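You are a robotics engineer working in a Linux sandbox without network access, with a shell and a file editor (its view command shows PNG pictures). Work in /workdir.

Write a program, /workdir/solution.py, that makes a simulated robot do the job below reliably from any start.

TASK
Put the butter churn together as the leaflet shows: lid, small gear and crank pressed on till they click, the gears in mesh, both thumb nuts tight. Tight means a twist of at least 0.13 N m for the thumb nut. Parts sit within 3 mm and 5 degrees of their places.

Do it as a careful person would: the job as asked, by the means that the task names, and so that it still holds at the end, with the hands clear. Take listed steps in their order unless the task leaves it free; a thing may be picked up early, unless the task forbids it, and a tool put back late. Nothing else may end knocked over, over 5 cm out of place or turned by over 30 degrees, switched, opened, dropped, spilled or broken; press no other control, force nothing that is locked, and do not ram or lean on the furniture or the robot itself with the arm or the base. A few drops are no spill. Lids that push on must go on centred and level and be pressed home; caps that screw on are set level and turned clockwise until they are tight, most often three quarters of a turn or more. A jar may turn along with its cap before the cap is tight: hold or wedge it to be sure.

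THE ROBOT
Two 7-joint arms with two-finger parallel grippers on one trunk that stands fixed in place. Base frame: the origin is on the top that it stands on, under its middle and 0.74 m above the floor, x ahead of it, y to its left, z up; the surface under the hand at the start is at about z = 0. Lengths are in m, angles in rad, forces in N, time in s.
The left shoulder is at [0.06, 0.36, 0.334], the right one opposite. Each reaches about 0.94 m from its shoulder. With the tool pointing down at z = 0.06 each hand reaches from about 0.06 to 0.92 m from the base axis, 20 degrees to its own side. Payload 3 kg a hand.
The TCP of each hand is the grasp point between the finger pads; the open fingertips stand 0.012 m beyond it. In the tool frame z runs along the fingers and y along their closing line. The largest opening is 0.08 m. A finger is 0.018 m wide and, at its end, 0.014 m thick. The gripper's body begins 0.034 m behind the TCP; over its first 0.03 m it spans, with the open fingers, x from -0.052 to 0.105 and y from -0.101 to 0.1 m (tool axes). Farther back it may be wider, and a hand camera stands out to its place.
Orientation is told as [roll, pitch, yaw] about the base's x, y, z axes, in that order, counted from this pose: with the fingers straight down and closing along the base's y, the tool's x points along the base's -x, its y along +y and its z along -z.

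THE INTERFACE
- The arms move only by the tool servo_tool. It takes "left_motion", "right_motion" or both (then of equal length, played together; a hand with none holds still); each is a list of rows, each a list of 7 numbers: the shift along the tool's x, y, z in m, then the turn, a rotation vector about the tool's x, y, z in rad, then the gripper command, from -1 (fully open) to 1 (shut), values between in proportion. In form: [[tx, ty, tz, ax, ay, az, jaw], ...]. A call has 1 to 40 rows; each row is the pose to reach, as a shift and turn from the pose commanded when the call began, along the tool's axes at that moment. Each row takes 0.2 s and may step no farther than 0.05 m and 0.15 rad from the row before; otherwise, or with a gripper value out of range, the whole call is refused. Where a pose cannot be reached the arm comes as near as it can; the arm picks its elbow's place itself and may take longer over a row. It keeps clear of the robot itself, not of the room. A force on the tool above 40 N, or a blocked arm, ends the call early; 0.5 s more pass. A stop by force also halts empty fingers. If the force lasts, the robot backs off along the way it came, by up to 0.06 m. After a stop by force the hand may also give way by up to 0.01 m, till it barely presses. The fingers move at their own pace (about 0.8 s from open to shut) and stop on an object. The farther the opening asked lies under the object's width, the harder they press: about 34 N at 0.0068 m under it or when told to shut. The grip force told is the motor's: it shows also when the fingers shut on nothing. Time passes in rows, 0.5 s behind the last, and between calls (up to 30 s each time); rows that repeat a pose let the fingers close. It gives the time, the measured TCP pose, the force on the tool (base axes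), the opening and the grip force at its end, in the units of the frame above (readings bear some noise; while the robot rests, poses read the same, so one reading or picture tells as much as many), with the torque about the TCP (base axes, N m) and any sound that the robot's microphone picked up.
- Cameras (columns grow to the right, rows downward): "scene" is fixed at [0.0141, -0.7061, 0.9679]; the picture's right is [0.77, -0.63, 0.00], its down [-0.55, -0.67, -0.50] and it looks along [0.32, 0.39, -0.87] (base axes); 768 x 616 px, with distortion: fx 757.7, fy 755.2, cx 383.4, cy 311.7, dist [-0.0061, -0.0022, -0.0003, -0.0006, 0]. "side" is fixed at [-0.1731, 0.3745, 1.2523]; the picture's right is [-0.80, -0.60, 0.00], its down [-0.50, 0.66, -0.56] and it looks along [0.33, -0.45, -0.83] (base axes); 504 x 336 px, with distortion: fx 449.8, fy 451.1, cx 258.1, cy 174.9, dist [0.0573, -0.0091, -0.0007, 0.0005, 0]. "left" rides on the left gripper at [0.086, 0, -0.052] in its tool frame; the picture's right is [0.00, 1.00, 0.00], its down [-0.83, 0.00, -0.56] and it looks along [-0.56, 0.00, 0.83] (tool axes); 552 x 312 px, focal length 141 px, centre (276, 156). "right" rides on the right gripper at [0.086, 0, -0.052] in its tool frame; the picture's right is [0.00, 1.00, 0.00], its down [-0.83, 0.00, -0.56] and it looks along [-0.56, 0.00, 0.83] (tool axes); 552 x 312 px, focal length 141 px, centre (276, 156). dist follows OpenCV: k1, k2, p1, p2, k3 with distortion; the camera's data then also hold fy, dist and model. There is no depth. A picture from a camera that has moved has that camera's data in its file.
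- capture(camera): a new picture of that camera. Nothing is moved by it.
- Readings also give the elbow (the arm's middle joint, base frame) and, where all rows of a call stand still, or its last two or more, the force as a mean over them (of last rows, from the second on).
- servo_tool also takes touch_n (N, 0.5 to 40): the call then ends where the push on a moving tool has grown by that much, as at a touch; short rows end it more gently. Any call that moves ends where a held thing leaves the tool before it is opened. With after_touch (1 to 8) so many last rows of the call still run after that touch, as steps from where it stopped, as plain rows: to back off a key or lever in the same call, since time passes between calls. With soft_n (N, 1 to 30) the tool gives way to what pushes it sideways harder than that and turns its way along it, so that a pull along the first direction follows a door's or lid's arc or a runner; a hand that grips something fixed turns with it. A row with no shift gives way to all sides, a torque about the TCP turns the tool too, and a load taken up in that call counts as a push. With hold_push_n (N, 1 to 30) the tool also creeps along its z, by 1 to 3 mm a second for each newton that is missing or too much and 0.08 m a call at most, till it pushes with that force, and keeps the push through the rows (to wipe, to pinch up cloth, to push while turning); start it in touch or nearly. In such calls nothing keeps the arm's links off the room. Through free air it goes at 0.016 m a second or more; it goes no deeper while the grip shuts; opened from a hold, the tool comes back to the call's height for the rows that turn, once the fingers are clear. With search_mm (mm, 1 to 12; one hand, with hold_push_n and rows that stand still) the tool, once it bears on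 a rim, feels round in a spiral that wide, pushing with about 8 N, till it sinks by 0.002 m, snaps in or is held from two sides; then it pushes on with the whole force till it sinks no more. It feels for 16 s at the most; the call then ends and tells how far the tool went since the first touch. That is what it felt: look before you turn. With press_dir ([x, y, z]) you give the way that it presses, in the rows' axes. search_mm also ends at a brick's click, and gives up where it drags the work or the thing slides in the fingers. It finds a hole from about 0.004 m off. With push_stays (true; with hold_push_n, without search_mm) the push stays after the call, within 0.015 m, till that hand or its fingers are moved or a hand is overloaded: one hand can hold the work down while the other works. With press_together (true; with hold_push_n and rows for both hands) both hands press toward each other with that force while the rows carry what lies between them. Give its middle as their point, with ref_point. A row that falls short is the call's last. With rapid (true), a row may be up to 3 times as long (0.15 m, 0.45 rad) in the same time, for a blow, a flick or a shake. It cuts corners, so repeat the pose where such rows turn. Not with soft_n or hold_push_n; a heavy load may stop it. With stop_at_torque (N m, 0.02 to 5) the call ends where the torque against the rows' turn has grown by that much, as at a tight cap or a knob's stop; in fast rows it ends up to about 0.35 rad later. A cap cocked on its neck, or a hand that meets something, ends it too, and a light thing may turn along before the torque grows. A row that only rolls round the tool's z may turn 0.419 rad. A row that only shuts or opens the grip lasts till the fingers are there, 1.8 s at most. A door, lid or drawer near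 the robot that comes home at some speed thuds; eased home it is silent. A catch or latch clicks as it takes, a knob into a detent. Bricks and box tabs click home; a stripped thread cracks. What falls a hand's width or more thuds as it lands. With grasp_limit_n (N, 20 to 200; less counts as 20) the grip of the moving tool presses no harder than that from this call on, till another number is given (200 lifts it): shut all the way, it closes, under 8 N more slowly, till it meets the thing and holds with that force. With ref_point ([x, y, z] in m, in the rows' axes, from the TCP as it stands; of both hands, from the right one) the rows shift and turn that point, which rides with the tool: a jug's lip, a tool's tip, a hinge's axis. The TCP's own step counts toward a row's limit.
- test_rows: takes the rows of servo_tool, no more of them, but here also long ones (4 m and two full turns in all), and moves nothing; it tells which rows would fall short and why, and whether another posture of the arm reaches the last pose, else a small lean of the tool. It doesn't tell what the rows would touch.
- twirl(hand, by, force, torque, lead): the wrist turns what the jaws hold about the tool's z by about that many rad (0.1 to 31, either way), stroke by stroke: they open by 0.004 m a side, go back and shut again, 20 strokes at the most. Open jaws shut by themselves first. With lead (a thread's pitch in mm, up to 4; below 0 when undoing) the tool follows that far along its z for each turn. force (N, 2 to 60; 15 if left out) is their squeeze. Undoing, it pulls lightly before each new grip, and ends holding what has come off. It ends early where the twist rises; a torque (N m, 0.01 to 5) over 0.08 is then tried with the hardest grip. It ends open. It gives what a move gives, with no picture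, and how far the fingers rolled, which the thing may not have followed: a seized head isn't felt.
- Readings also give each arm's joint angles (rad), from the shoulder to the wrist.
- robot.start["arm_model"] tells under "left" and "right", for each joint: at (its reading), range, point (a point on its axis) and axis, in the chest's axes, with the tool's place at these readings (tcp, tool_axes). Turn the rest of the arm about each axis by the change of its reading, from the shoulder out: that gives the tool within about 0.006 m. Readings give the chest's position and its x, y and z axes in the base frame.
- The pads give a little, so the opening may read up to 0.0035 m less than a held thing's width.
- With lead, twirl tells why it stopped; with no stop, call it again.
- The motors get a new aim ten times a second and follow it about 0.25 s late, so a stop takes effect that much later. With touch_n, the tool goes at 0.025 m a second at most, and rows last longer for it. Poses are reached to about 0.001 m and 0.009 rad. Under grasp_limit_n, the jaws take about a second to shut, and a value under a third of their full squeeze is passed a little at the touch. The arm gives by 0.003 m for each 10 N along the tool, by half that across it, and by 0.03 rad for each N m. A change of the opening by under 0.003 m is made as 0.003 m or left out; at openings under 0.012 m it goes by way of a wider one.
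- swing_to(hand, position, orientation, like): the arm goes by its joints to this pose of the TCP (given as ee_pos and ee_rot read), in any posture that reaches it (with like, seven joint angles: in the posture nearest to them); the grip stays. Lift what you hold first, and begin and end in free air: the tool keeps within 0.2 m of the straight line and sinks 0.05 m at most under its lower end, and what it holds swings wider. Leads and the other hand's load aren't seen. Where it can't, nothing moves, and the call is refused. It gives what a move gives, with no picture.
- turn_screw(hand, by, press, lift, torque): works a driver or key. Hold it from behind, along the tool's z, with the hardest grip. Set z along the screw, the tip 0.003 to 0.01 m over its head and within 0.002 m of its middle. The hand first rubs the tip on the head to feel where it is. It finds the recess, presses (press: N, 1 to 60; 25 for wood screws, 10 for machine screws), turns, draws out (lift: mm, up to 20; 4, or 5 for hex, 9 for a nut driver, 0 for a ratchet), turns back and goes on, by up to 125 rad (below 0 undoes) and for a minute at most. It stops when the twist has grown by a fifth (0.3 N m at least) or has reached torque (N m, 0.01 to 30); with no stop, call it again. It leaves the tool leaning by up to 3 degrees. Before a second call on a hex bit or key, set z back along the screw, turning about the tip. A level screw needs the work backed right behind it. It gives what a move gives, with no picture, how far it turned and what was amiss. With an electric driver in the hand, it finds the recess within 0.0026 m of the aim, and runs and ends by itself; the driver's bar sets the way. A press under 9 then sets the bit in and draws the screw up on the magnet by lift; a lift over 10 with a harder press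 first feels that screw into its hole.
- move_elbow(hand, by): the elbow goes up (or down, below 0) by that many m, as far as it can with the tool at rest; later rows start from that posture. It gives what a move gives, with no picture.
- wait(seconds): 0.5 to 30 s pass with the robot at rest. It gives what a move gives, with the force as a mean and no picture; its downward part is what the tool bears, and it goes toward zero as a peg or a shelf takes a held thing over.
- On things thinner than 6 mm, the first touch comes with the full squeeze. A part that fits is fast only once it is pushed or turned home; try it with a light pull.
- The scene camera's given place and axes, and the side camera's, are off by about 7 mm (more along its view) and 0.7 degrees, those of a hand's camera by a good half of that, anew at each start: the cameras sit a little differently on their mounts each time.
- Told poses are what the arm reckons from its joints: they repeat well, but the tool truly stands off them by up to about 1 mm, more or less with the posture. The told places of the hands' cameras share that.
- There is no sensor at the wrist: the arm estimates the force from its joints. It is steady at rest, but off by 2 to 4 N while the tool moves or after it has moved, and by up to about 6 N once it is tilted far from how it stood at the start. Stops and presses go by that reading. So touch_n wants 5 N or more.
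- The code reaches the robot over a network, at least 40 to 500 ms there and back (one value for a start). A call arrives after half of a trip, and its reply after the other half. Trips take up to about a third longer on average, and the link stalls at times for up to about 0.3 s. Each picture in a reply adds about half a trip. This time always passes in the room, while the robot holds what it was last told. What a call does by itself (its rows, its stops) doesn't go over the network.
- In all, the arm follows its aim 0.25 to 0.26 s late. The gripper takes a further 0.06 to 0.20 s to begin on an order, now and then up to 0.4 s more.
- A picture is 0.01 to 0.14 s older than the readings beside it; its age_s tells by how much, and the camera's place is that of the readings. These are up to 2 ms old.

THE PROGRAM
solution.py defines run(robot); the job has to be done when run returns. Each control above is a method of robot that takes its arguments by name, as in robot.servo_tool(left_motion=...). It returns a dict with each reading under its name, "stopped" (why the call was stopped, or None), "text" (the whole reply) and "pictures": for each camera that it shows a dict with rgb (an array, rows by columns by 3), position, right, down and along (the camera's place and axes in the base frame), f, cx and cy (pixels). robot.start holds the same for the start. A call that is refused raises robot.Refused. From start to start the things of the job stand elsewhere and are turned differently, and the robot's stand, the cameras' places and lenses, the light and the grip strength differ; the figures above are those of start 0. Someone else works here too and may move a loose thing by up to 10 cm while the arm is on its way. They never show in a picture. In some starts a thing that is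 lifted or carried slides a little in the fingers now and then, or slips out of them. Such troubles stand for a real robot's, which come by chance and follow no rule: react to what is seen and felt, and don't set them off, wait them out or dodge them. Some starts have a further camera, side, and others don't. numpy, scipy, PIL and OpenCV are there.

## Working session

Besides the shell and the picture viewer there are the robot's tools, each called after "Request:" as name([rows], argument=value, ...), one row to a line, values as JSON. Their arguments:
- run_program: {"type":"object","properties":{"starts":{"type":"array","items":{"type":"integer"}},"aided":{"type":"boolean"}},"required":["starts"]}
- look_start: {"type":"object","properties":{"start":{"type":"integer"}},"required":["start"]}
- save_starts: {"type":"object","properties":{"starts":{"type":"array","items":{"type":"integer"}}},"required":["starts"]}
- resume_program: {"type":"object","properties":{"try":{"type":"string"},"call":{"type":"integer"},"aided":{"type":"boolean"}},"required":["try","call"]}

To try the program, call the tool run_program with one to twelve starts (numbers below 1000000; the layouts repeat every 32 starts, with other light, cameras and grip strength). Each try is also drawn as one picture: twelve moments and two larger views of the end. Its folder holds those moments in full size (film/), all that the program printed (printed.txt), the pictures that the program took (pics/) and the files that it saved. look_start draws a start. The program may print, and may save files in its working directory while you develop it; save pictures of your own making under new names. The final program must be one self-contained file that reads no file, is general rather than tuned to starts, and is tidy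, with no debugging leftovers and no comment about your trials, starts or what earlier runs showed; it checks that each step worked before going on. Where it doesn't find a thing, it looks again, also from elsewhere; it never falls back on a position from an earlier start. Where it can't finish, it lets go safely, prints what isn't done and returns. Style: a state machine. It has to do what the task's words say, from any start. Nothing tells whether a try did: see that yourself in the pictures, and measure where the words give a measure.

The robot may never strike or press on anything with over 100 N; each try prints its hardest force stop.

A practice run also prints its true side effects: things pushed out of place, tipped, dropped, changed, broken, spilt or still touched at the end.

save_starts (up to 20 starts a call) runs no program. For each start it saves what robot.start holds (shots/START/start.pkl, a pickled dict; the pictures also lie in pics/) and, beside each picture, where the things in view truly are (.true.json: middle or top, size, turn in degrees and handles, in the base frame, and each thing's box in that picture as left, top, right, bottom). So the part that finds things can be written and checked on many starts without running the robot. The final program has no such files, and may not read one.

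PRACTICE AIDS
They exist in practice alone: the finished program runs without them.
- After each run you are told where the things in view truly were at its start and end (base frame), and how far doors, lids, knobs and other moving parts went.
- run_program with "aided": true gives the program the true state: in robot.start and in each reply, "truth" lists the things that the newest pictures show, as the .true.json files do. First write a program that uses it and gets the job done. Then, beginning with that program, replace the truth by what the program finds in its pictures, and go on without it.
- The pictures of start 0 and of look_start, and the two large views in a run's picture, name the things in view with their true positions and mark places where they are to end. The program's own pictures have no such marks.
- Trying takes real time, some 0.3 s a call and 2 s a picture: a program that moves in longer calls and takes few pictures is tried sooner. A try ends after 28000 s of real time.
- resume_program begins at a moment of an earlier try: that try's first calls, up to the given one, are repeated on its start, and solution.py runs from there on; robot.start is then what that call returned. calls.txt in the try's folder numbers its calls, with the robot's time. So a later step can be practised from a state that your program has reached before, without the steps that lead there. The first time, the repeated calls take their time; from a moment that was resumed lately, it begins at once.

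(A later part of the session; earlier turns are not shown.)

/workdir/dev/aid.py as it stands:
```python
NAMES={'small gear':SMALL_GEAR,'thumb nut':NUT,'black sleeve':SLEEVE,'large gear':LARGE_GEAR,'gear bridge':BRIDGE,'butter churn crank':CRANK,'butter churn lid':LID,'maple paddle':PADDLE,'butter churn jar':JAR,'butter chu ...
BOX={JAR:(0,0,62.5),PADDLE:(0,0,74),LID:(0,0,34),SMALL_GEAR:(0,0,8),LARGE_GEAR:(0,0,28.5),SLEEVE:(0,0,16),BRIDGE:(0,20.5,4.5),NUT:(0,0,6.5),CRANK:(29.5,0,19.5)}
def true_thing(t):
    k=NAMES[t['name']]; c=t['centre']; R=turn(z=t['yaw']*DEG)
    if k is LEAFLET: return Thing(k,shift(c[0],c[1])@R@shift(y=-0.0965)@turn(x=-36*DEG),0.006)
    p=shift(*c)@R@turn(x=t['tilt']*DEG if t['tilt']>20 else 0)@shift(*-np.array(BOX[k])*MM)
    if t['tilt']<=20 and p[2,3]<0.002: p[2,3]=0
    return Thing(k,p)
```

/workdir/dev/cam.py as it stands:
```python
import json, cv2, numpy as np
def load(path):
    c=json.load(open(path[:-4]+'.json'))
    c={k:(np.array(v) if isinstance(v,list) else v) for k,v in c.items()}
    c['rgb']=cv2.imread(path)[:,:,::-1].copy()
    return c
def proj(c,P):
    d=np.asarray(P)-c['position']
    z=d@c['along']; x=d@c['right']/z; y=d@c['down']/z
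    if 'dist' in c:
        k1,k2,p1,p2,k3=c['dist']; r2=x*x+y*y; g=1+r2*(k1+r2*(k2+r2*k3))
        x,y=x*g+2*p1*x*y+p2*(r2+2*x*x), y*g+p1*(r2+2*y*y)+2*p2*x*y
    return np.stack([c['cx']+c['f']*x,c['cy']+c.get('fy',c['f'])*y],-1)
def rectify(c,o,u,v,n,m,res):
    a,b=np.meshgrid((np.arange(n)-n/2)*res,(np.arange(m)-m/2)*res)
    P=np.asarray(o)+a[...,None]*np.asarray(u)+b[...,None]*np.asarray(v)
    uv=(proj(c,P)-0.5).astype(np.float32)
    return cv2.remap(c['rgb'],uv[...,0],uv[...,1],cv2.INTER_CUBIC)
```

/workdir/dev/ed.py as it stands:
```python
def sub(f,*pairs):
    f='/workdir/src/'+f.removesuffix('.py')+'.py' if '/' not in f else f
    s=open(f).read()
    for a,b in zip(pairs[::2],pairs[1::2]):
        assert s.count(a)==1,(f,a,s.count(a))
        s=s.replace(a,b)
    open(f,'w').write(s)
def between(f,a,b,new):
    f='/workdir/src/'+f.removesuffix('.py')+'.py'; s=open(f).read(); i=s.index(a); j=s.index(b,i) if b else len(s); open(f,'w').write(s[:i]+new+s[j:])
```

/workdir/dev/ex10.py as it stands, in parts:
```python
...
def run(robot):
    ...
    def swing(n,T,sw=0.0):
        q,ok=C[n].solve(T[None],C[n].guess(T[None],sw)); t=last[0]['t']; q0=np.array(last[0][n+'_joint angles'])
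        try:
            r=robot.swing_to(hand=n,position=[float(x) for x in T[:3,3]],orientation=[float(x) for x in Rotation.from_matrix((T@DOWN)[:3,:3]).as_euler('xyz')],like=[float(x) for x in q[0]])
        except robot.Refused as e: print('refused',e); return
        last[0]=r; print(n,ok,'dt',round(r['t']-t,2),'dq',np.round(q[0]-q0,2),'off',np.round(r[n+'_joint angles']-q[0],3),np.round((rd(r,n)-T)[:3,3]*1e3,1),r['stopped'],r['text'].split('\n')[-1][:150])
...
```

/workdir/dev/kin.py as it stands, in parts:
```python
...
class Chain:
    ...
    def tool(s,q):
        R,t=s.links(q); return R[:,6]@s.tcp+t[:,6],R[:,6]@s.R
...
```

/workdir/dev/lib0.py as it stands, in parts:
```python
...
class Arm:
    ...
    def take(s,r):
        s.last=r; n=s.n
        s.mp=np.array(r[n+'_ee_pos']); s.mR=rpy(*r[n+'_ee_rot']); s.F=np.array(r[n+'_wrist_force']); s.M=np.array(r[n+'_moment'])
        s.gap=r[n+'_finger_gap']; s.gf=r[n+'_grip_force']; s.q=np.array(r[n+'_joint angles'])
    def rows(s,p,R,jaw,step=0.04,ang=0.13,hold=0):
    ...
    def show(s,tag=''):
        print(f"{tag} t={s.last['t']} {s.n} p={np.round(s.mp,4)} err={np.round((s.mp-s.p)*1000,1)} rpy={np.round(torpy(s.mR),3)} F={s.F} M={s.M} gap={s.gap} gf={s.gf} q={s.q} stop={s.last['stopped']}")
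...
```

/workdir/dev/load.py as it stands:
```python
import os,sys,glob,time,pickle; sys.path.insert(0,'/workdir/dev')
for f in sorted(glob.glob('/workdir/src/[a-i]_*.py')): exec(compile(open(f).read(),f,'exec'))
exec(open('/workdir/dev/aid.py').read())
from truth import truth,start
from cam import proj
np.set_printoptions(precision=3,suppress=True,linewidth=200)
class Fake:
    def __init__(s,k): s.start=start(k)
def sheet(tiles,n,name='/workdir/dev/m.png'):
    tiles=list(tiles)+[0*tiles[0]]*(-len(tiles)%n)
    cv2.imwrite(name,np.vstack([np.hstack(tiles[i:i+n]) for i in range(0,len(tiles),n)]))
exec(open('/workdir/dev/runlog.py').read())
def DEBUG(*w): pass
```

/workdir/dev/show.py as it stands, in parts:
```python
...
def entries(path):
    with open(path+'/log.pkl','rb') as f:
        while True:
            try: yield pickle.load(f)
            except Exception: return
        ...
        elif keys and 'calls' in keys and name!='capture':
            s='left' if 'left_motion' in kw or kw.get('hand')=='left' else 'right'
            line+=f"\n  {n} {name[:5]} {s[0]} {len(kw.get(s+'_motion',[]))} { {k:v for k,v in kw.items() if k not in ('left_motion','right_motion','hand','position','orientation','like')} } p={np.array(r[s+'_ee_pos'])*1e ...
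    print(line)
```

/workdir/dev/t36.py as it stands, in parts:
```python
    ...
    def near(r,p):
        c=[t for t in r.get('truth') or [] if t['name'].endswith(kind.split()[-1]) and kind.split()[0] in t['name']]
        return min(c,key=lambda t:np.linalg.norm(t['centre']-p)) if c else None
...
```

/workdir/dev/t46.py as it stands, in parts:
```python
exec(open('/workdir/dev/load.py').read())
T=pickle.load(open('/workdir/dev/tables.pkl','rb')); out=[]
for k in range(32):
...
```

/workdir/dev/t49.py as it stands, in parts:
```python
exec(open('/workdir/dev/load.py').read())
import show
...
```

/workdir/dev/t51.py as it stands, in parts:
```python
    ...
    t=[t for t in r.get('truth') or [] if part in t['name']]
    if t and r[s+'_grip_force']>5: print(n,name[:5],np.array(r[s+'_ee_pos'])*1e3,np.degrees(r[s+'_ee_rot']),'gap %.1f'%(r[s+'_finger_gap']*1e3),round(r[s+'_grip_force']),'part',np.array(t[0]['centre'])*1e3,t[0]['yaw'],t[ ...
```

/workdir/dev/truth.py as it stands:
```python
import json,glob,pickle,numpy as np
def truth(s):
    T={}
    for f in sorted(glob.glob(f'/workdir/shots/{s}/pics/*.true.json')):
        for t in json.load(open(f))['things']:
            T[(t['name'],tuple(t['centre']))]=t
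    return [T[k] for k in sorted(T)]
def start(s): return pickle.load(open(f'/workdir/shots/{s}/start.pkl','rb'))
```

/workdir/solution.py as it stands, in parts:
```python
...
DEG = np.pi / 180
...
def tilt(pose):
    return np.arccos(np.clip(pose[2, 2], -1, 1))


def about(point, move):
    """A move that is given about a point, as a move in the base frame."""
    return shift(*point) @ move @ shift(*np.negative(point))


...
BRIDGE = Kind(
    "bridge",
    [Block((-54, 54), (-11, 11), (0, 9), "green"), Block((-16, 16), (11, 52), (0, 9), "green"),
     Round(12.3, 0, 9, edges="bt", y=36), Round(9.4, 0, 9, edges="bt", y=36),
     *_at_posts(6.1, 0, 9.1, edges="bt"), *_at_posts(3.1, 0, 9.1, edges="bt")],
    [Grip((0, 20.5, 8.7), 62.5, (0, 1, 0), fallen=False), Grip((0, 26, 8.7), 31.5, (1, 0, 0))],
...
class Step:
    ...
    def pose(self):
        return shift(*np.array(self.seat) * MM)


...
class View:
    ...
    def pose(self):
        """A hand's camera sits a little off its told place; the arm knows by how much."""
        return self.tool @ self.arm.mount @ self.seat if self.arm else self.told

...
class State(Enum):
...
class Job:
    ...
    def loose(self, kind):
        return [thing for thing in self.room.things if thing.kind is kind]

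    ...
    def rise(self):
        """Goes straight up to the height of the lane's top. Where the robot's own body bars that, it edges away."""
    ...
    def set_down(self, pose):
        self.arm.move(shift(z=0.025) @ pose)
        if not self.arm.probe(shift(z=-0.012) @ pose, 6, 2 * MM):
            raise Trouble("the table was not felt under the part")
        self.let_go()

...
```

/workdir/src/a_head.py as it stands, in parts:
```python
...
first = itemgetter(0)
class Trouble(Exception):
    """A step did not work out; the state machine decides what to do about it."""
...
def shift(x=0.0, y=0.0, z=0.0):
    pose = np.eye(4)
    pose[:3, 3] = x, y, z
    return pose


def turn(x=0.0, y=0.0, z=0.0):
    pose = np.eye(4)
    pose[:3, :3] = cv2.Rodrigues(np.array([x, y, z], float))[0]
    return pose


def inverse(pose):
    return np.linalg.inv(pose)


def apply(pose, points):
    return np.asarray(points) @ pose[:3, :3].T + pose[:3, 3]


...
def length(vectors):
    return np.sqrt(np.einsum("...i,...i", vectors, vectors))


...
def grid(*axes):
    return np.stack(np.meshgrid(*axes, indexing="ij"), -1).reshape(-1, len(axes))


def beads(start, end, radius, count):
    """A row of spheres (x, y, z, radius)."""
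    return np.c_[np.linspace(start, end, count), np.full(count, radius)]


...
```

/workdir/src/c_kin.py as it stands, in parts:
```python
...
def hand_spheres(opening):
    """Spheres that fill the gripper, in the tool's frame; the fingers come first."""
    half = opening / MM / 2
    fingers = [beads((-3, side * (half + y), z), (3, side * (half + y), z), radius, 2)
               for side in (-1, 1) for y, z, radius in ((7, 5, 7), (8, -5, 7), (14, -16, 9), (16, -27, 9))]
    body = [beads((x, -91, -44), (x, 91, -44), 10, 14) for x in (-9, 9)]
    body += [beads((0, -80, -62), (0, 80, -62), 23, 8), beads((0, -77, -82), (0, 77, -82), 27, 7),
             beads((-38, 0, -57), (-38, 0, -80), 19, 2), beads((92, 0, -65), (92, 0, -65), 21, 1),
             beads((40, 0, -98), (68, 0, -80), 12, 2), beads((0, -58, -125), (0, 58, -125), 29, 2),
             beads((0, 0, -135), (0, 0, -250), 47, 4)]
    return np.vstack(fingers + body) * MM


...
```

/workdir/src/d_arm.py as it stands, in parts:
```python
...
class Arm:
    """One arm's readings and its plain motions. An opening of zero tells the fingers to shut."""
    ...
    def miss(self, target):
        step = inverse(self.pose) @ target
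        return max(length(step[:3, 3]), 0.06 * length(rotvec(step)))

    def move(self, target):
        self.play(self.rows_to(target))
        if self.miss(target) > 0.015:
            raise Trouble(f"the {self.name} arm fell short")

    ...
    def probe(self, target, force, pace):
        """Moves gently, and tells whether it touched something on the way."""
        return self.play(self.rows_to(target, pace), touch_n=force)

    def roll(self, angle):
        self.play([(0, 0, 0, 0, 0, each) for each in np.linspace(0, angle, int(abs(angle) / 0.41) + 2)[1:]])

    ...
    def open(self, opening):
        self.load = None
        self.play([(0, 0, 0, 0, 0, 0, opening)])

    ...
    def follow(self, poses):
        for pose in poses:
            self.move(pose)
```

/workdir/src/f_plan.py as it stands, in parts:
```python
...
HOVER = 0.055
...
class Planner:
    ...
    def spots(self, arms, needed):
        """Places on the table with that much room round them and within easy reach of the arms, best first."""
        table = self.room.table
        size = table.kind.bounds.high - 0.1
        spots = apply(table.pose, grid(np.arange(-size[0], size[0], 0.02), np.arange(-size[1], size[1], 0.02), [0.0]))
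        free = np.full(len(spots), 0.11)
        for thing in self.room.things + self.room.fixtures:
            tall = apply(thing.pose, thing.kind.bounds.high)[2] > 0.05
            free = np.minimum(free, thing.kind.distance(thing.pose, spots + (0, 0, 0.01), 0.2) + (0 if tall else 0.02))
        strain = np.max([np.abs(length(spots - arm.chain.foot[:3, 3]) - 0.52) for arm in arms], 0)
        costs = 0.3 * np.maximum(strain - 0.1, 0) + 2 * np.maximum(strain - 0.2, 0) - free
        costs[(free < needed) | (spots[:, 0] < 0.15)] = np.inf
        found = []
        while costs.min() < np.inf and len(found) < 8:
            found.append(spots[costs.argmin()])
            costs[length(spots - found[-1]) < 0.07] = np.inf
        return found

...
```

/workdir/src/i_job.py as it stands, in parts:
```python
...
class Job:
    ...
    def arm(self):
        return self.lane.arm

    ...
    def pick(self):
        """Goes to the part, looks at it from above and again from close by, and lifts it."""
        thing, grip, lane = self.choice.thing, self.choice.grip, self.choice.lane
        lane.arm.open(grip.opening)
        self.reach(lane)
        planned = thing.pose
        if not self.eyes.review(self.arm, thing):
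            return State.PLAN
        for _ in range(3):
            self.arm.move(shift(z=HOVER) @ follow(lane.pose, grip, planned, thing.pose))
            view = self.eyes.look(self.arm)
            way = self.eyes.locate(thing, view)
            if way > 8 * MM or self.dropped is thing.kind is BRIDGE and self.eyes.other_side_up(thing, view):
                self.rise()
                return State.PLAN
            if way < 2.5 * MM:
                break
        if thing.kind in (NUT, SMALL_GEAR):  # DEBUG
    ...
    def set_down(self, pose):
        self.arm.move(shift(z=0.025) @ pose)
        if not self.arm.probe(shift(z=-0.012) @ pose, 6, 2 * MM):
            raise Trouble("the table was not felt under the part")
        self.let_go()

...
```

```bash
cd /workdir && export OMP_NUM_THREADS=1 && cat > dev/t53.py <<'E'
exec(open('/workdir/dev/load.py').read())
import show
np.set_printoptions(precision=0,suppress=True,linewidth=220)
TB=pickle.load(open('/workdir/dev/tables.pkl','rb')); edges=[]; highs=[]
for path in sorted(sum([glob.glob('runs/'+p+'*') for p in sys.argv[1].split(',')],[])):
    if not os.path.exists(path+'/log.pkl'): continue
    k=int(path.split('start')[1]); cx,cy,yaw,hx,hy=TB[k%32]; P=inverse(shift(cx,cy)@turn(z=yaw))
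    edge=lambda p:np.minimum(hx-np.abs(apply(P,p)[...,0]),hy-np.abs(apply(P,p)[...,1]))
    A={n:Arm(Fake(k%32),n) for n in('left','right')}; last={}; pend=None; near=[]
    for n,name,kw,r in show.entries(path):
        if name=='note' or not isinstance(r,dict): continue
        if pend and name=='wait':
            pend[-1]=True
        if pend and pend[-1] and r.get('truth') and n>pend[0]+4:
            old={t['name']+str(i):t for i,t in enumerate(pend[2])}
            mv=[t for t in r['truth'] if t['name']==pend[3] and t['centre'][2]<0.1]
            mv=[t for t in mv if all(np.linalg.norm(np.array(t['centre'])-o['centre'])>0.004 for o in pend[2] if o['name']==pend[3])]
            if mv: print(path[5:],pend[0],pend[4],pend[3],'tcp',pend[1]*1e3,'edge %.0f'%(edge(pend[1])*1e3),'-> moved %.0f'%(length((mv[0]['centre']-pend[1])[:2])*1e3),'edge %.0f'%(edge(np.array(mv[0]['centre']))*1e3),'tilt',mv[0].get('tilt')); pend=None
        if name in('capture','wait'): continue
        s='left' if 'left_motion' in kw or kw.get('hand')=='left' else 'right'; q=np.array(r[s+'_joint angles']); p=np.array(r[s+'_ee_pos'])
        held=r[s+'_grip_force']>10 and r[s+'_finger_gap']>0.004
        if r['stopped'] and 'held thing left' in r['stopped'] and s in last and last[s][2]:
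            T=last[s][2]; pend=[n,p,T,min(T,key=lambda t:length(np.array(t['centre'])-last[s][3]))['name'],name[:5],False]
        if name=='swing_to' and held and s in last:
            w=A[s].chain.tool(np.linspace(last[s][0],q,12))[:,:3,3]; e=edge(w).min(); edges.append(e); highs.append(w[:,2].max())
            if e<0.1: near.append((n,round(e*1e3),round(w[:,2].max()*1e3)))
        last[s]=q,held,r.get('truth'),p
    if near: print(path[5:],'NEAR',near)
print(len(edges),np.percentile(edges,[1,5,10,25,50])*1e3,np.percentile(highs,[50,75,90,99])*1e3)
E
timeout 560 python dev/t53.py 028,029,033,034,035 | cut -c1-260
```

```text
028_start174 NEAR [(89, 89, 266), (108, 91, 264), (517, 98, 265), (534, 99, 260), (674, 100, 265), (693, 92, 259)]
029_start194 NEAR [(521, 64, 262)]
029_start209 NEAR [(304, 97, 251), (347, 95, 261), (364, 96, 262), (490, 96, 259), (518, 98, 315), (661, 65, 279), (662, 61, 269)]
034_start193 NEAR [(211, 13, 336), (212, 13, 336)]
034_start214 198 swing black sleeve tcp [ 518. -777.  250.] edge 100 -> moved 140 edge 28 tilt 90
034_start214 615 servo thumb nut tcp [ 702. -419.  241.] edge 289 -> moved 188 edge 318 tilt 180
034_start214 NEAR [(359, 16, 263), (379, 33, 264), (380, 33, 268), (674, 90, 255), (694, 95, 250), (711, 99, 277), (880, 71, 277)]
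034_start224 108 swing small gear tcp [306. -49. 263.] edge 336 -> moved 90 edge 408 tilt 123
034_start224 808 servo butter churn crank tcp [ 236. -552.  179.] edge 266 -> moved 61 edge 209 tilt 81
035_start227 211 servo gear bridge tcp [ 314. -297.  174.] edge 302 -> moved 27 edge 275 tilt 0
035_start227 504 servo thumb nut tcp [ 155. -185.  181.] edge 268 -> moved 7 edge 267 tilt 0
035_start227 NEAR [(845, 100, 272)]
035_start229 676 servo butter churn crank tcp [ 332. -223.  102.] edge 302 -> moved 41 edge 264 tilt 81
035_start229 757 swing butter churn crank tcp [ 241. -114.  192.] edge 211 -> moved 30 edge 236 tilt 81
035_start229 808 servo butter churn crank tcp [ 255. -157.  148.] edge 225 -> moved 27 edge 244 tilt 81
035_start229 865 swing butter churn crank tcp [181. -82. 250.] edge 151 -> moved 101 edge 116 tilt 81
035_start243 124 servo large gear tcp [151.  71. 180.] edge 231 -> moved 12 edge 224 tilt 0
035_start243 615 servo thumb nut tcp [ 150. -111.  171.] edge 230 -> moved 47 edge 200 tilt 180
035_start246 536 servo butter churn crank tcp [ 507. -494.  229.] edge 292 -> moved 152 edge 383 tilt 81
035_start246 610 servo butter churn crank tcp [ 547. -783.  181.] edge 116 -> moved 13 edge 123 tilt 0
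035_start246 NEAR [(189, 99, 285), (594, 93, 250)]
035_start249 727 servo butter churn crank tcp [ 627. -607.  264.] edge 173 -> moved 57 edge 225 tilt 0
404 [ 34.  98. 131. 209. 263.] [267. 283. 331. 384.]
```

```bash
cd /workdir && export OMP_NUM_THREADS=1 && cp -r src dev/src_035 && python - <<'E'
exec(open('/workdir/dev/ed.py').read())
sub('c_kin','''             beads((-38, 0, -57), (-38, 0, -80), 19, 2), beads((92, 0, -65), (92, 0, -65), 21, 1),
             beads((40, 0, -98), (68, 0, -80), 12, 2), beads((0, -58, -125), (0, 58, -125), 29, 2),
             beads((0, 0, -135), (0, 0, -250), 47, 4)]
''','''             beads((92, 0, -65), (92, 0, -65), 21, 1), *(beads((-38, -8, z), (-38, 8, z), 19, 2) for z in (-55, -80)),
             beads((40, 0, -98), (68, 0, -80), 12, 2), beads((0, -58, -125), (0, 58, -125), 29, 2),
             beads((0, 0, -135), (0, 0, -250), 47, 4)]
''')
sub('d_arm','''    def roll(self, angle):''','''    def descend(self, target):
        """Goes down among the things, slowly enough to stop at a touch."""
        if self.probe(target, 12, 0.02) or self.miss(target) > 0.015:
            raise Trouble(f"the {self.name} hand did not get down")

    def roll(self, angle):''')
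sub('i_job','''            self.arm.move(shift(z=HOVER) @ follow(''','''            self.arm.descend(shift(z=HOVER) @ follow(''')
sub('i_job','''        self.arm.move(shift(z=0.025) @ pose)
        if not self.arm.probe''','''        self.arm.descend(shift(z=0.025) @ pose)
        if not self.arm.probe''')
sub('f_plan','''        """Places on the table with that much room round them and within easy reach of the arms, best first."""
''','''        """Places with that much room round them, best first: in easy reach of the arms, far from the table's edge."""
''')
sub('f_plan','''        spots = apply(table.pose, grid(np.arange(-size[0], size[0], 0.02), np.arange(-size[1], size[1], 0.02), [0.0]))
        free = np.full(len(spots), 0.11)
''','''        cells = grid(np.arange(-size[0], size[0], 0.02), np.arange(-size[1], size[1], 0.02), [0.0])
        spots, free = apply(table.pose, cells), np.full(len(cells), 0.11)
''')
sub('f_plan','''2 * np.maximum(strain - 0.2, 0) - free
''','''2 * np.maximum(strain - 0.2, 0) - free
        costs += 0.3 * np.maximum((np.abs(cells) - size)[:, :2].max(1) + 0.13, 0)
''')
E
cat dev/pt.sh; cat dev/plantest.py | cut -c1-220
```

```text
export OMP_NUM_THREADS=1; cd /workdir
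python dev/plantest.py $(seq 0 15) > /tmp/a.txt 2>&1 & python dev/plantest.py $(seq 16 31) > /tmp/b.txt 2>&1; wait; cat /tmp/a.txt /tmp/b.txt | sed 's/park.*\]\] //; s/np.float64//g'
import os,sys,glob,time,pickle; sys.path.insert(0,'/workdir/dev')
for f in ['a_head','b_shapes','c_kin','d_arm','e_room','f_plan']: exec(compile(open(f'/workdir/src/{f}.py').read(),f,'exec'))
exec(open('/workdir/dev/aid.py').read())
from truth import truth,start
Room.route=lambda s,a,q: Route(s,a,q).postures()
class Fake:
    def __init__(s,k): s.start=start(k)
loose=lambda room,kind:[t for t in room.things if t.kind is kind]
def table_of(s):
    lf=[t for t in truth(s) if 'leaflet' in t['name']][0]
    return pickle.load(open('/workdir/dev/tables.pkl','rb'))[s]
def go(room,arm,q,state):
    other=room.arms[1-room.arms.index(arm)]
    n=0
    if np.abs(other.posture-other.parked).max()>1e-6:
        try: n+=len(room.route(other,other.parked))
        except Trouble:
            print('nopark',other.name,why(room,other,other.posture,other.gap),other.posture.round(2),other.parked.round(2),arm.posture.round(2),arm.parked.round(2),room.clearance(other,np.array([other.posture,other.parke
            room.route(arm,arm.parked); arm.posture=arm.parked; room.route(other,other.parked); print('then ok')
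        other.trail.append(other.posture); other.posture=other.parked
    try: r=room.route(arm,q)
    except Trouble:
        if os.environ.get('DUMP'): pickle.dump((room,arm,q),open(f'/tmp/nr/{s}_{time.time():.2f}.pkl','wb'))
        print('noroute',arm.name,why(room,arm,arm.posture,arm.gap),why(room,arm,q,arm.gap),arm.posture.round(2),q.round(2)); raise
    arm.trail+=[arm.posture]+r[:-1]; arm.posture=q; return len(r)
def why(room,arm,q,opening):
    c,r=arm.chain.spheres(q,hand_spheres(opening)); c=c[0]; other=room.arms[1-room.arms.index(arm)]; out=[]
    for k,(n,o) in enumerate(room.walls()): d=o-c@n-r; out.append((d.min(),f'wall{k}',d.argmin()))
    d=c[:,2]-r; out.append((d.min(),'floor',d.argmin()))
    for th,name in [(t,t.kind.name) for t in room.things]+list(zip(room.fixtures,('mast','pedL','pedR')))+[(other.body(other.parked,0.08),'other')]:
        d=th.kind.distance(th.pose,c)-r-th.margin
        if th.pose is arm.chain.foot: d[:15]=9
        out.append((d.min(),name,d.argmin()))
    return [(round(a*1e3,1),b,int(c)) for a,b,c in sorted(out)[:3]]
def diagnose(room,kind):
  for th in loose(room,kind):
    th.margin=0.0005
    for arm in room.arms:
      for grip in kind.grips:
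        R=[]
        for yaw in grasp_yaws(th,grip):
            for lean in np.arange(-30,61,15)*DEG:
                T=grasp_pose(th,grip,yaw,lean)[None]; q,ok=arm.chain.solve(T,arm.chain.guess(T,0))
                if ok[0]: w=why(room,arm,q,grip.width*MM+SPARE); R.append((min(w[0][0],1),round(yaw/DEG),round(lean/DEG),round(float(arm.chain.slack(q)[0]),2),w))
        R.sort(key=lambda r:-r[0]+abs(r[2])*1e-3); print(kind.name,th.pose[:3,3].round(3),arm.name,len(R))
        for r in R[:3]: print('   ',str(r[1:]).replace('np.float64',''))
def diagfit(room,P,step):
    th=Thing(step.kind,np.eye(4)); print('churn',room.churn.pose[:3,3].round(3))
    for arm in room.arms:
      for grip in step.kind.grips:
        if not grip.fits: continue
        R=[]
        for yaw in grasp_yaws(th,grip)[::12 if grip.across is None else 1]:
          for seat,_ in P.seats(step):
            for sw in (0,0.5,-0.5):
              W=[]
              for rise in (0,(step.entry-step.seat[2])*MM+LOOK_RISE):
                T=(shift(z=rise)@seat@grasp_pose(th,grip,yaw,0))[None]; q,ok=arm.chain.solve(T,arm.chain.guess(T,sw))
                W.append((why(room,arm,q,grip.width*MM+SPARE)[0] if ok[0] else (-999,'ik',0),round(float(arm.chain.slack(q)[0]),2)))
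              R.append((min(W[0][0][0],W[1][0][0]),round(heading(T[0]@DOWN)/DEG),sw,W))
        R.sort(key=lambda r:-r[0]); print('fit',arm.name)
        for r in R[:4]: print('   ',str(r[1:]).replace('np.float64',''))
def disturb(room,step,rng):
    global out
    if rng.random()>0.5 and step.kind is not CRANK: return
    th=loose(room,step.kind)[0]
    for _ in range(50):
        a=rng.uniform(0,7); rest=th.kind.rests[rng.integers(len(th.kind.rests))]
        pose=shift(*th.centre[:2]+rng.uniform(0,0.1)*np.array([np.cos(a),np.sin(a)]))@turn(z=rng.uniform(0,7))@shift(*-apply(rest,th.kind.middle)[:2])@rest
        pts=apply(pose,th.kind.corners)
        if all(o.kind.distance(o.pose,pts).min()>0.02 for o in room.things+room.fixtures if o is not th) and (np.abs(apply(inverse(room.table.pose),pts))[:,:2]<room.table.kind.bounds.high[:2]-0.03).all():
            th.pose=pose; out+=f'*{tilt(pose)/DEG:.0f}'; return
for s in map(int,sys.argv[1:]):
    t0=time.time(); rb=Fake(s); arms=[Arm(rb,n) for n in ('left','right')]; room=Room(arms); P=Planner(room)
    (cx,cy,yaw,hx,hy)=table_of(s)
    room.table=Thing(Shape(Block((-hx/MM,hx/MM),(-hy/MM,hy/MM),(-30,0))),shift(cx,cy)@turn(z=yaw))
    room.floor=0
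    room.things=[true_thing(t) for t in truth(s)]
    for a in arms[::-1]:
        T=a.pose.copy(); T[2,3]=max(T[2,3],0.36); a.parked=a.posture=a.chain.solve(T[None],a.posture)[0][0]
    jar=loose(room,JAR)[0]
    for a in arms[::-1]:
        room.park(a,jar.pose[:3,3])
        try: room.route(a,a.parked)
        except Trouble: print(s,'no parking',a.name,why(room,a,a.posture,0.08),a.parked)
        if os.environ.get('WHY'): print(a.name,'parks',a.parked.round(2))
        a.posture=a.parked
    room.churn=jar; jar.margin=0.002
    out=f'{s}: park {[a.chain.tool(a.parked)[0,:3,3].round(2).tolist() for a in arms]} '
    try:
        for step in STEPS:
            if os.environ.get('RND'): disturb(room,step,np.random.default_rng([s,int(os.environ['RND']),[x is step for x in STEPS].index(True)]))
            if os.environ.get('FLIP') and step.kind is BRIDGE: b=loose(room,BRIDGE)[0]; b.pose=about(b.centre,turn(*np.pi*b.pose[:3,1]))@b.pose
            for k in range(int(os.environ.get("K",6))):
                pick=P.choose(step,loose(room,step.kind)); arm=pick.lane.arm; th=pick.thing; direct=pick.direct
                arm.gap=pick.grip.width*MM+SPARE
                try: n1=go(room,arm,pick.lane.posture,0)
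                except Trouble: room.barred.append(pick.lane); out+='X '; continue
                if pick.slide is not None:
                    g=np.random.default_rng([s,k]); th.pose=pick.slide@th.turned(g.uniform(-1,1)*0.5,apply(th.pose,np.array(pick.grip.point)*MM)); out+=f'TUG{pick.grip.width}{arm.name[0]}{(pick.slide[:2,3]*1e3).round()}!
                room.things.remove(th); arm.load=th; arm.hold=pick.hold; arm.grip=pick.grip
                if not direct:
                    g=np.random.default_rng([s,k]); arm.hold=shift(z=PAD_MIDDLE)@shift(*g.normal(size=3)*(1,0.2,0.7)*MM)@turn(*g.normal(size=3)*(0.5,2,1)*DEG)@shift(z=-PAD_MIDDLE)@arm.hold
                lane=P.fitting(arm,step,pick.grip,arm.hold) if direct else P.way_on(step,arm); n2=go(room,arm,lane.posture,0); th.pose=lane.pose@arm.hold
                if direct:
                    if step.kind is LID: 
                        jar.pose=shift(*jar.pose[:3,3])@turn(z=heading(th.pose)); arm.pose=lane.pose; q=arm.posture; arm.posture=arm.chain.solve(lane.pose[None],q)[0][0]; lw=room.leeway; sl=P.way_out(arm); arm.posture=q;
                        if sl is not None: jar.pose=sl@jar.pose; out+=f'SLIDE{(sl[:2,3]*1e3).round()} '
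                    jar.kind=churn_after([x is step for x in STEPS].index(True)+1)
                else: tl=tilt(th.pose); th.pose=th.kind.settle(th.pose)[0]; room.things.append(th)
                arm.load=None; ln=lambda T:f'{np.degrees(np.arctan2(T[2,0],-T[2,2])):.0f}'
                out+=f"{step.kind.name[:3]}{arm.name[0].upper()}"+('' if direct else f"~({ln(pick.lane.pose)},{ln(lane.pose)}:{tl/DEG:.0f})")+(f'[{lane.sweep:.1f}]' if lane.sweep else '')+(f'<{n1},{n2}>' if n1+n2>3 else 
                if direct: break
            else: out+='LOOP '; break
    except Trouble as e:
        out+=f'FAIL {e} {[t.centre.round(3) for t in loose(room,step.kind)]}'
        if os.environ.get('TUG'):
            th=loose(room,step.kind)[0]; print('churn',room.churn.centre,'axis',th.pose[:3,2])
            for w in (20,35,50,65):
                for arm in arms:
                    g=replace(th.kind.grips[0],width=w,rough=True); pk=P.picks(arm,th,LEANS[::2],grips=[g]); print(w,arm.name,len(pk),[len(P.slides(p,OUTWARDS,np.arange(0.02,0.13,0.02))) for p in pk[:8]])
                    R=[]; th.margin=0.0005
                    for yaw in ROUND:
                        for lean in LEANS[::2]:
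                            T=grasp_pose(th,g,yaw,lean)[None]; q,ok=arm.chain.solve(T,arm.chain.guess(T,0))
                            if ok[0]: y=why(room,arm,q,g.opening); R.append((y[0][0],round(yaw/DEG),round(lean/DEG),round(float(arm.chain.slack(q)[0]),2),y))
                    for r in sorted(R,key=first)[::-1][:2]: print('    ',str(r[1:]).replace('np.float64',''))
        if os.environ.get('WHY'): diagnose(room,step.kind) if os.environ['WHY']=='1' else diagfit(room,P,step)
    print(out,f'{time.time()-t0:.0f}s',flush=True)
```

```bash
cd /workdir && export OMP_NUM_THREADS=1 && timeout 570 bash dev/pt.sh | cut -c1-230
```

```text
0: padL lidL smaR~(-0,1:0) smaL larR~(-0,1:0) larL sleL sleL briR~(15,16:0) briL thuR~(-0,1:0) thuL[4.2] thuR~(-0,1:0) thuL[5.0] craR~(45,-35:0) craL  19s
1: padR~(-0,-2:1) padL lidL smaL larL sleR~(15,13:1)<2,2> sleL sleL~(45,43:0)<7,6> sleL briL thuR~(-0,-2:1) thuL[2.1] thuL~(45,43:0) thuL[1.3] craR~(45,-35:3) craL  29s
2: padL lidL smaL larL sleL sleL briL~(-8,-11:1) briL thuR[5.2] thuR[5.2] craL~(45,-37:3)<3,4> craL  13s
3: padL lidL smaR larL sleL sleR~(-8,-7:0) sleR briL thuL[5.0] thuL~(30,31:0) thuL[5.2] craR~(-8,57:18) craR  11s
4: padL lidR smaR larL sleL sleL briR thuR[5.2] thuR~(-8,-4:0) thuR[5.0] craR~(45,-33:0) craR  7s
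5: padL lidL smaR larR sleR sleL~(7,5:0) sleL briL~(15,13:0) briL thuL[5.0] thuL~(30,28:0) thuL[5.0] craL~(-23,56:0) craL  11s
6: padL lidL smaL larL sleL sleR~(7,5:0) sleR briL<2,2>!6 thuR~(22,20:0) thuL[5.2] thuL~(37,35:1) thuL[5.0] craR~(45,-36:3) craR  14s
7: padL<2,2> lidL smaL<2,2> larL~(-15,-14:0) larL sleL sleL briR~(-0,1:0) briL thuR~(7,8:1) thuL[5.0] thuR~(22,23:1) thuL[5.0] craR~(45,-35:0) craL  21s
8: padL lidL smaR larL sleL sleL briL~(30,35:0) briL thuR[5.0] thuR~(-23,-18:0) thuR[5.0] craR~(45,-31:0) craR  9s
9: padL lidR smaL larL sleL sleL briR~(-15,-17:0) briR thuR[5.2] thuR~(52,48:3) thuL[5.0] craR~(-0,59:20) craR  12s
10: padL lidR~(-0,0:0) lidL smaL larL sleL sleL briL~(7,8:0) briL thuR~(-0,0:0) thuL[3.9] thuR~(-8,-7:0) thuL[3.9] craR~(45,-36:0) craL  14s
11: padL lidR~(-0,1:0) lidL smaL~(7,8:0) smaL larL sleL sleL briL~(15,16:0) briL thuR~(-0,1:0) thuL[3.9] thuR~(-15,-14:0) thuL[3.9] craR~(45,-35:0) craR  15s
12: padL SLIDE[-25.   7.] lidL smaL~(45,42:1) smaL larR sleR sleR~(15,12:0) sleR briL thuL[5.0] thuL~(-23,-26:1) thuL[5.0] TUG20l[104. -60.]!0 craL~(15,-37:30) craL  26s
13: padL lidR~(-0,-3:0) lidL smaL larR~(7,5:0) larR sleL~(22,20:0) sleL sleL~(-30,-33:0) sleL briR thuR~(-0,-3:0) thuL[5.0] thuR~(45,42:0) thuL[3.9] craR~(45,-36:3) craR  21s
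14: padL lidR smaR~(45,46:0) smaR larR sleL sleL briL~(45,46:0) briL thuR[3.9] thuR~(-15,-14:2) thuR[5.0] craR~(45,-35:2) craR  10s
15: padR lidR smaR larR sleL sleR briL<2,2> thuR[5.2] thuL~(45,44:0)<2,2> thuL[5.2] craR~(30,30:80) craR~(-0,58:23) craR  9s
16: padL lidR smaL larL sleL sleL briL thuR[5.2] thuR~(30,26:0) thuL[5.0] craR~(-15,57:5)<2,2> craR  8s
17: padL lidR smaL larL sleL sleL briR~(45,46:3) briL thuR~(-23,-19:1) thuR[5.2] thuR~(30,34:1) thuL[3.9] craR~(45,-32:1) craR  11s
18: padL lidR~(-0,-4:1) lidL smaL~(7,3:0) smaL larL sleL sleR~(-23,-27:1) sleL briL~(-8,-12:1) briL thuR~(-0,-4:1) thuL[4.2] thuR~(-0,-4:1) thuL[3.9] craR~(45,-38:3) craL  23s
19: padR lidL smaR larR~(-15,-16:0) larR sleL~(22,21:1) sleL sleR~(-15,-16:0) sleR briL thuL~(15,14:1) thuL[5.0] thuL~(-15,-16:0) thuL[5.0] craR~(-23,57:1) craR  17s
20: padR lidR smaL~(7,7:0) smaL larL sleR sleL~(-8,-8:0) sleL briL thuL[5.0] thuR[5.0] craR~(-30,50:0) craR  14s
21: padR~(-0,0:1) padL lidL smaL larR~(-8,-7:1) larL sleL<2,2> sleL~(45,45:0) sleL briL~(15,15:1) briL thuR~(-0,0:1) thuL[4.2] thuL~(30,30:0) thuL[4.2] craR~(-0,59:23) craL  21s
22: padL~(37,35:1) padL lidR smaR larL sleL sleR~(-8,-10:0) sleR briR thuR[5.2] thuR[5.0] craR~(-23,56:2) craR  14s
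23: padL lidR smaR larR sleL sleR briL thuL~(15,14:2) thuL[5.2] thuL~(-15,-16:1)<2,2> thuL[5.0] craR~(45,-37:0) craR  11s
24: padL lidR smaR~(-8,-7:0) smaR larR sleL sleL briL~(-15,-14:0) briL thuL[3.9] thuR[5.5] craR~(-15,57:10) craR  12s
25: padL lidR~(-0,-0:1) lidL smaL larL sleL sleL briL<2,2> thuR~(30,30:1) thuL[4.5] thuR~(37,37:0) thuL[4.7] craR~(45,-36:1) craL  11s
26: padL<2,2> lidR~(-0,-3:1) lidL<2,2> smaL larR~(30,27:0) larL<2,2> sleR~(-0,-3:1) sleL sleL~(15,12:1) sleL briL thuR~(-0,-3:1) thuL[1.8] thuL~(7,5:1) thuL[1.6] craR~(45,-36:3) craL  31s
27: padL lidR~(-0,-2:1) lidL smaL larL sleL sleL briR~(22,21:1) briL thuL~(22,21:1) thuL[5.0] thuR~(22,21:1) thuL[5.0] craR~(45,-38:0) craL  12s
28: padL~(15,14:0) padL SLIDE[25. -7.] lidL smaR larR sleL sleR~(30,29:0) sleR briL thuL~(-23,-23:1) thuL[5.0] thuL~(37,37:0) thuL[5.2] craR~(45,-37:1) craR  21s
29: padL<2,2> lidL smaL larL sleL~(7,7:0) sleL sleR~(15,15:0) sleL briL~(-8,-8:0) briL thuR~(-0,-0:0) thuL[2.4] thuL~(-8,-8:0) thuL[4.7] craR~(-23,58:0) craL  22s
30: padL lidL smaL larL sleL sleL briR~(-0,1:0) briL thuR~(-0,1:0) thuL[4.2] thuR~(-0,1:0) thuL[5.0] craR~(37,-38:5) craL  18s
31: padL lidL smaL larL sleL sleL briL~(-23,-24:1) briL thuR~(-0,-2:0) thuL[4.2] thuR~(-0,-2:0) thuL[4.2] craR~(45,-35:3) craL  11s
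```

```bash
cd /workdir && cat dev/logger.py && cat > dev/flip.py <<'E'


_Job = Job
class Job(_Job):
    phase = 0
    def survey(self):
        self.done = 0
        state = _Job.survey(self)
        self.done = 6
        if self.phase == 0:
            b = self.loose(BRIDGE)[0]
            b.pose = about(b.centre, turn(*np.pi * b.pose[:3, 1])) @ b.pose
            self.phase = 1
        return state
    def stage(self):
        state = _Job.stage(self)
        if state is State.PLAN:
            print("staged at tilt", round(tilt(self.part.pose) / DEG))
            if self.phase == 1 and self.part.upright:
                self.phase, self.dropped = 2, BRIDGE
        return state
    def aim(self):
        print("ready to fit; phase", self.phase)
        self.set_down(self.choice.lane.pose)
        self.rise()
        return State.END
E
cat src/[a-i]_*.py dev/logger.py dev/flip.py > solution.py; tail -5 solution.py
```

```text
# ---- development only
import pickle as _pk, time as _tm, traceback as _tb
class _Log:
    def __init__(s, robot):
        s.r = robot; s.start = robot.start; s.Refused = robot.Refused; s.n = 0; s.t = 0; s.truth = robot.start.get("truth")
        s.f = open("log.pkl", "wb"); s.put("start", {}, robot.start)
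    def put(s, name, kw, r):
        r = dict(r); s.t = r.get("t", s.t); s.truth = r.get("truth") or s.truth
        r["pictures"] = {k: {**p, "rgb": cv2.imencode(".png", p["rgb"])[1]} for k, p in r.get("pictures", {}).items()}
        _pk.dump((s.n, name, kw, r), s.f); s.f.flush()
    def note(s, *what):
        _pk.dump((s.n, "note", {}, what), s.f); s.f.flush()
    def __getattr__(s, name):
        def call(**kw):
            r = getattr(s.r, name)(**kw); s.n += 1; s.put(name, kw, r); return r
        return call
def DEBUG(*what):
    LOG.note(round(LOG.t), *[w for w in what if not isinstance(w, View)])
Job.MOST_TROUBLES = 15
_run = run
def run(robot):
    global LOG
    LOG = _Log(robot); t0 = _tm.time(); c0 = _tm.process_time()
    try: _run(LOG)
    except Exception: print("CRASH", [(f.name, f.lineno) for f in _tb.extract_tb(__import__("sys").exc_info()[2])][-3:], _tb.format_exc().splitlines()[-1][:200])
    print(f"[calls {LOG.n} sim {LOG.t:.0f} real {_tm.time()-t0:.0f} cpu {_tm.process_time()-c0:.0f}]")
    def aim(self):
        print("ready to fit; phase", self.phase)
        self.set_down(self.choice.lane.pose)
        self.rise()
        return State.END
```

Request:
run_program(starts=[2,3,13,20], aided=true)

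```text
start 2: the program ran to its end; ended at 316 s after 127 calls; force stops 0; side effects: none; picture: runs/036_start2/film.png
truly, at the start (base frame, m): butter churn jar middle [0.407, -0.254, 0.063], turned -91.0 degrees; maple paddle middle [0.473, -0.063, 0.074], turned -100.0 degrees; large gear middle [0.49, 0.085, 0.029], turned -143.0 degrees; gear bridge middle [0.231, -0.346, 0.005], turned -51.0 degrees; black sleeve middle [0.269, -0.03, 0.016], turned -109.0 degrees; black sleeve middle [0.271, 0.017, 0.016], turned -50.0 degrees; butter churn lid middle [0.218, -0.168, 0.034], turned 79.0 degrees; small gear middle [0.345, -0.106, 0.008], turned 160.0 degrees; thumb nut middle [0.333, -0.528, 0.007], turned -142.0 degrees; thumb nut middle [0.606, -0.459, 0.007], turned 58.0 degrees; butter churn crank middle [0.409, -0.423, 0.012], turned -116.0 degrees; butter churn leaflet middle [0.677, -0.182, 0.133], turned -90.0 degrees
truly, at the end (base frame, m): butter churn jar middle [0.407, -0.254, 0.063], turned -91.0 degrees; maple paddle middle [0.473, -0.063, 0.074], turned -100.0 degrees; large gear middle [0.49, 0.085, 0.029], turned -143.0 degrees; gear bridge middle [0.549, 0.209, 0.005], turned 31.0 degrees; black sleeve middle [0.269, -0.03, 0.016], turned -109.0 degrees; black sleeve middle [0.271, 0.017, 0.016], turned -50.0 degrees; butter churn lid middle [0.218, -0.168, 0.034], turned 79.0 degrees; small gear middle [0.345, -0.106, 0.008], turned 160.0 degrees; thumb nut middle [0.333, -0.528, 0.007], turned -142.0 degrees; thumb nut middle [0.606, -0.459, 0.007], turned 58.0 degrees; butter churn crank middle [0.409, -0.423, 0.012], turned -116.0 degrees
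staged at tilt 90
staged at tilt 0
staged at tilt 90
staged at tilt 0
ready to fit; phase 2
Not done: bridge, thumb nut, thumb nut, crank
[calls 127 sim 316 real 415 cpu 107]

start 3: the program ran to its end; ended at 240 s after 88 calls; force stops 0; side effects: none; picture: runs/036_start3/film.png
truly, at the start (base frame, m): butter churn jar middle [0.31, -0.129, 0.063], turned 37.0 degrees; maple paddle middle [0.193, 0.04, 0.074], turned -18.0 degrees; large gear middle [0.192, -0.26, 0.029], turned 54.0 degrees; gear bridge middle [0.315, -0.297, 0.005], turned -45.0 degrees; black sleeve middle [0.077, 0.179, 0.016], turned -10.0 degrees; black sleeve middle [0.127, -0.144, 0.016], turned 65.0 degrees; butter churn lid middle [0.527, -0.234, 0.034], turned -151.0 degrees; small gear middle [0.119, 0.144, 0.008], turned -46.0 degrees; thumb nut middle [0.322, -0.414, 0.007], turned -167.0 degrees; thumb nut middle [0.409, -0.282, 0.007], turned 25.0 degrees; butter churn crank middle [0.553, -0.414, 0.012], turned -82.0 degrees; butter churn leaflet middle [0.506, 0.12, 0.133], turned -44.0 degrees
truly, at the end (base frame, m): butter churn jar middle [0.31, -0.129, 0.063], turned 37.0 degrees; maple paddle middle [0.193, 0.04, 0.074], turned -18.0 degrees; large gear middle [0.192, -0.26, 0.029], turned 54.0 degrees; gear bridge middle [0.462, -0.145, 0.005], turned -105.0 degrees; black sleeve middle [0.077, 0.179, 0.016], turned -10.0 degrees; black sleeve middle [0.127, -0.144, 0.016], turned 65.0 degrees; butter churn lid middle [0.527, -0.234, 0.034], turned -151.0 degrees; small gear middle [0.119, 0.144, 0.008], turned -46.0 degrees; thumb nut middle [0.322, -0.414, 0.007], turned -167.0 degrees; thumb nut middle [0.409, -0.282, 0.007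], turned 25.0 degrees; butter churn crank middle [0.553, -0.414, 0.012], turned -82.0 degrees; butter churn leaflet middle [0.506, 0.12, 0.133], turned -44.0 degrees
staged at tilt 180
staged at tilt 180
ready to fit; phase 1
Not done: bridge, thumb nut, thumb nut, crank
[calls 88 sim 240 real 336 cpu 102]

start 13: the program ran to its end; ended at 424 s after 152 calls; force stops 0; side effects: none; picture: runs/036_start13/film.png
truly, at the start (base frame, m): butter churn jar middle [0.279, -0.194, 0.063], turned -134.0 degrees; maple paddle middle [0.472, -0.155, 0.074], turned -134.0 degrees; large gear middle [0.123, 0.1, 0.029], turned 139.0 degrees; gear bridge middle [0.494, -0.375, 0.005], turned -43.0 degrees; black sleeve middle [0.128, -0.014, 0.016], turned 88.0 degrees; black sleeve middle [0.364, -0.143, 0.016], turned -51.0 degrees; butter churn lid middle [0.602, -0.283, 0.034], turned 122.0 degrees; small gear middle [0.253, -0.059, 0.008], turned 38.0 degrees; thumb nut middle [0.25, -0.311, 0.007], turned -165.0 degrees; thumb nut middle [0.645, -0.421, 0.007], turned -89.0 degrees; butter churn crank middle [0.74, -0.346, 0.012], turned -21.0 degrees; butter churn leaflet middle [0.575, 0.039, 0.133], turned -45.0 degrees
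truly, at the end (base frame, m): butter churn jar middle [0.279, -0.194, 0.063], turned -134.0 degrees; maple paddle middle [0.472, -0.155, 0.074], turned -134.0 degrees; large gear middle [0.123, 0.1, 0.029], turned 139.0 degrees; gear bridge middle [0.346, -0.04, 0.005], turned 76.0 degrees; black sleeve middle [0.128, -0.014, 0.016], turned 88.0 degrees; black sleeve middle [0.364, -0.143, 0.016], turned -51.0 degrees; butter churn lid middle [0.602, -0.283, 0.034], turned 122.0 degrees; small gear middle [0.253, -0.059, 0.008], turned 38.0 degrees; thumb nut middle [0.25, -0.311, 0.007], turned -165.0 degrees; thumb nut middle [0.645, -0.421, 0.007], turned -89.0 degrees; butter churn crank middle [0.74, -0.346, 0.012], turned -21.0 degrees; butter churn leaflet middle [0.575, 0.039, 0.133], turned -45.0 degrees
staged at tilt 180
staged at tilt 90
staged at tilt 0
staged at tilt 90
staged at tilt 0
ready to fit; phase 2
Not done: bridge, thumb nut, thumb nut, crank
[calls 152 sim 424 real 478 cpu 98]

start 20: the program ran to its end; ended at 831 s after 307 calls; force stops 0; side effects: none; picture: runs/036_start20/film.png
truly, at the start (base frame, m): butter churn jar middle [0.307, -0.115, 0.063], turned 38.0 degrees; maple paddle middle [0.186, 0.08, 0.074], turned -57.0 degrees; large gear middle [0.171, -0.076, 0.029], turned -129.0 degrees; gear bridge middle [0.439, -0.292, 0.005], turned -13.0 degrees; black sleeve middle [0.203, -0.158, 0.016], turned 175.0 degrees; black sleeve middle [0.159, 0.215, 0.016], turned 106.0 degrees; butter churn lid middle [0.647, -0.253, 0.034], turned 61.0 degrees; small gear middle [0.309, -0.254, 0.008], turned 51.0 degrees; thumb nut middle [0.359, 0.0, 0.007], turned -116.0 degrees; thumb nut middle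 [0.485, -0.448, 0.007], turned -61.0 degrees; butter churn crank middle [0.354, -0.423, 0.012], turned 12.0 degrees; butter churn leaflet middle [0.5, 0.095, 0.133], turned -43.0 degrees
truly, at the end (base frame, m): butter churn jar middle [0.307, -0.115, 0.063], turned 38.0 degrees; maple paddle middle [0.186, 0.08, 0.074], turned -57.0 degrees; large gear middle [0.171, -0.076, 0.029], turned -129.0 degrees; gear bridge middle [0.587, -0.452, 0.005], turned 106.0 degrees; black sleeve middle [0.203, -0.158, 0.016], turned 175.0 degrees; black sleeve middle [0.159, 0.215, 0.016], turned 106.0 degrees; butter churn lid middle [0.647, -0.253, 0.034], turned 61.0 degrees; small gear middle [0.309, -0.254, 0.008], turned 51.0 degrees; thumb nut middle [0.359, 0.0, 0.007], turned -116.0 degrees; thumb nut middle [0.485, -0.448, 0.007], turned -61.0 degrees; butter churn crank middle [0.354, -0.423, 0.012], turned 12.0 degrees
staged at tilt 90
staged at tilt 0
staged at tilt 90
staged at tilt 0
ready to fit; phase 2
Not done: bridge, thumb nut, thumb nut, crank
[calls 307 sim 831 real 775 cpu 165]
```

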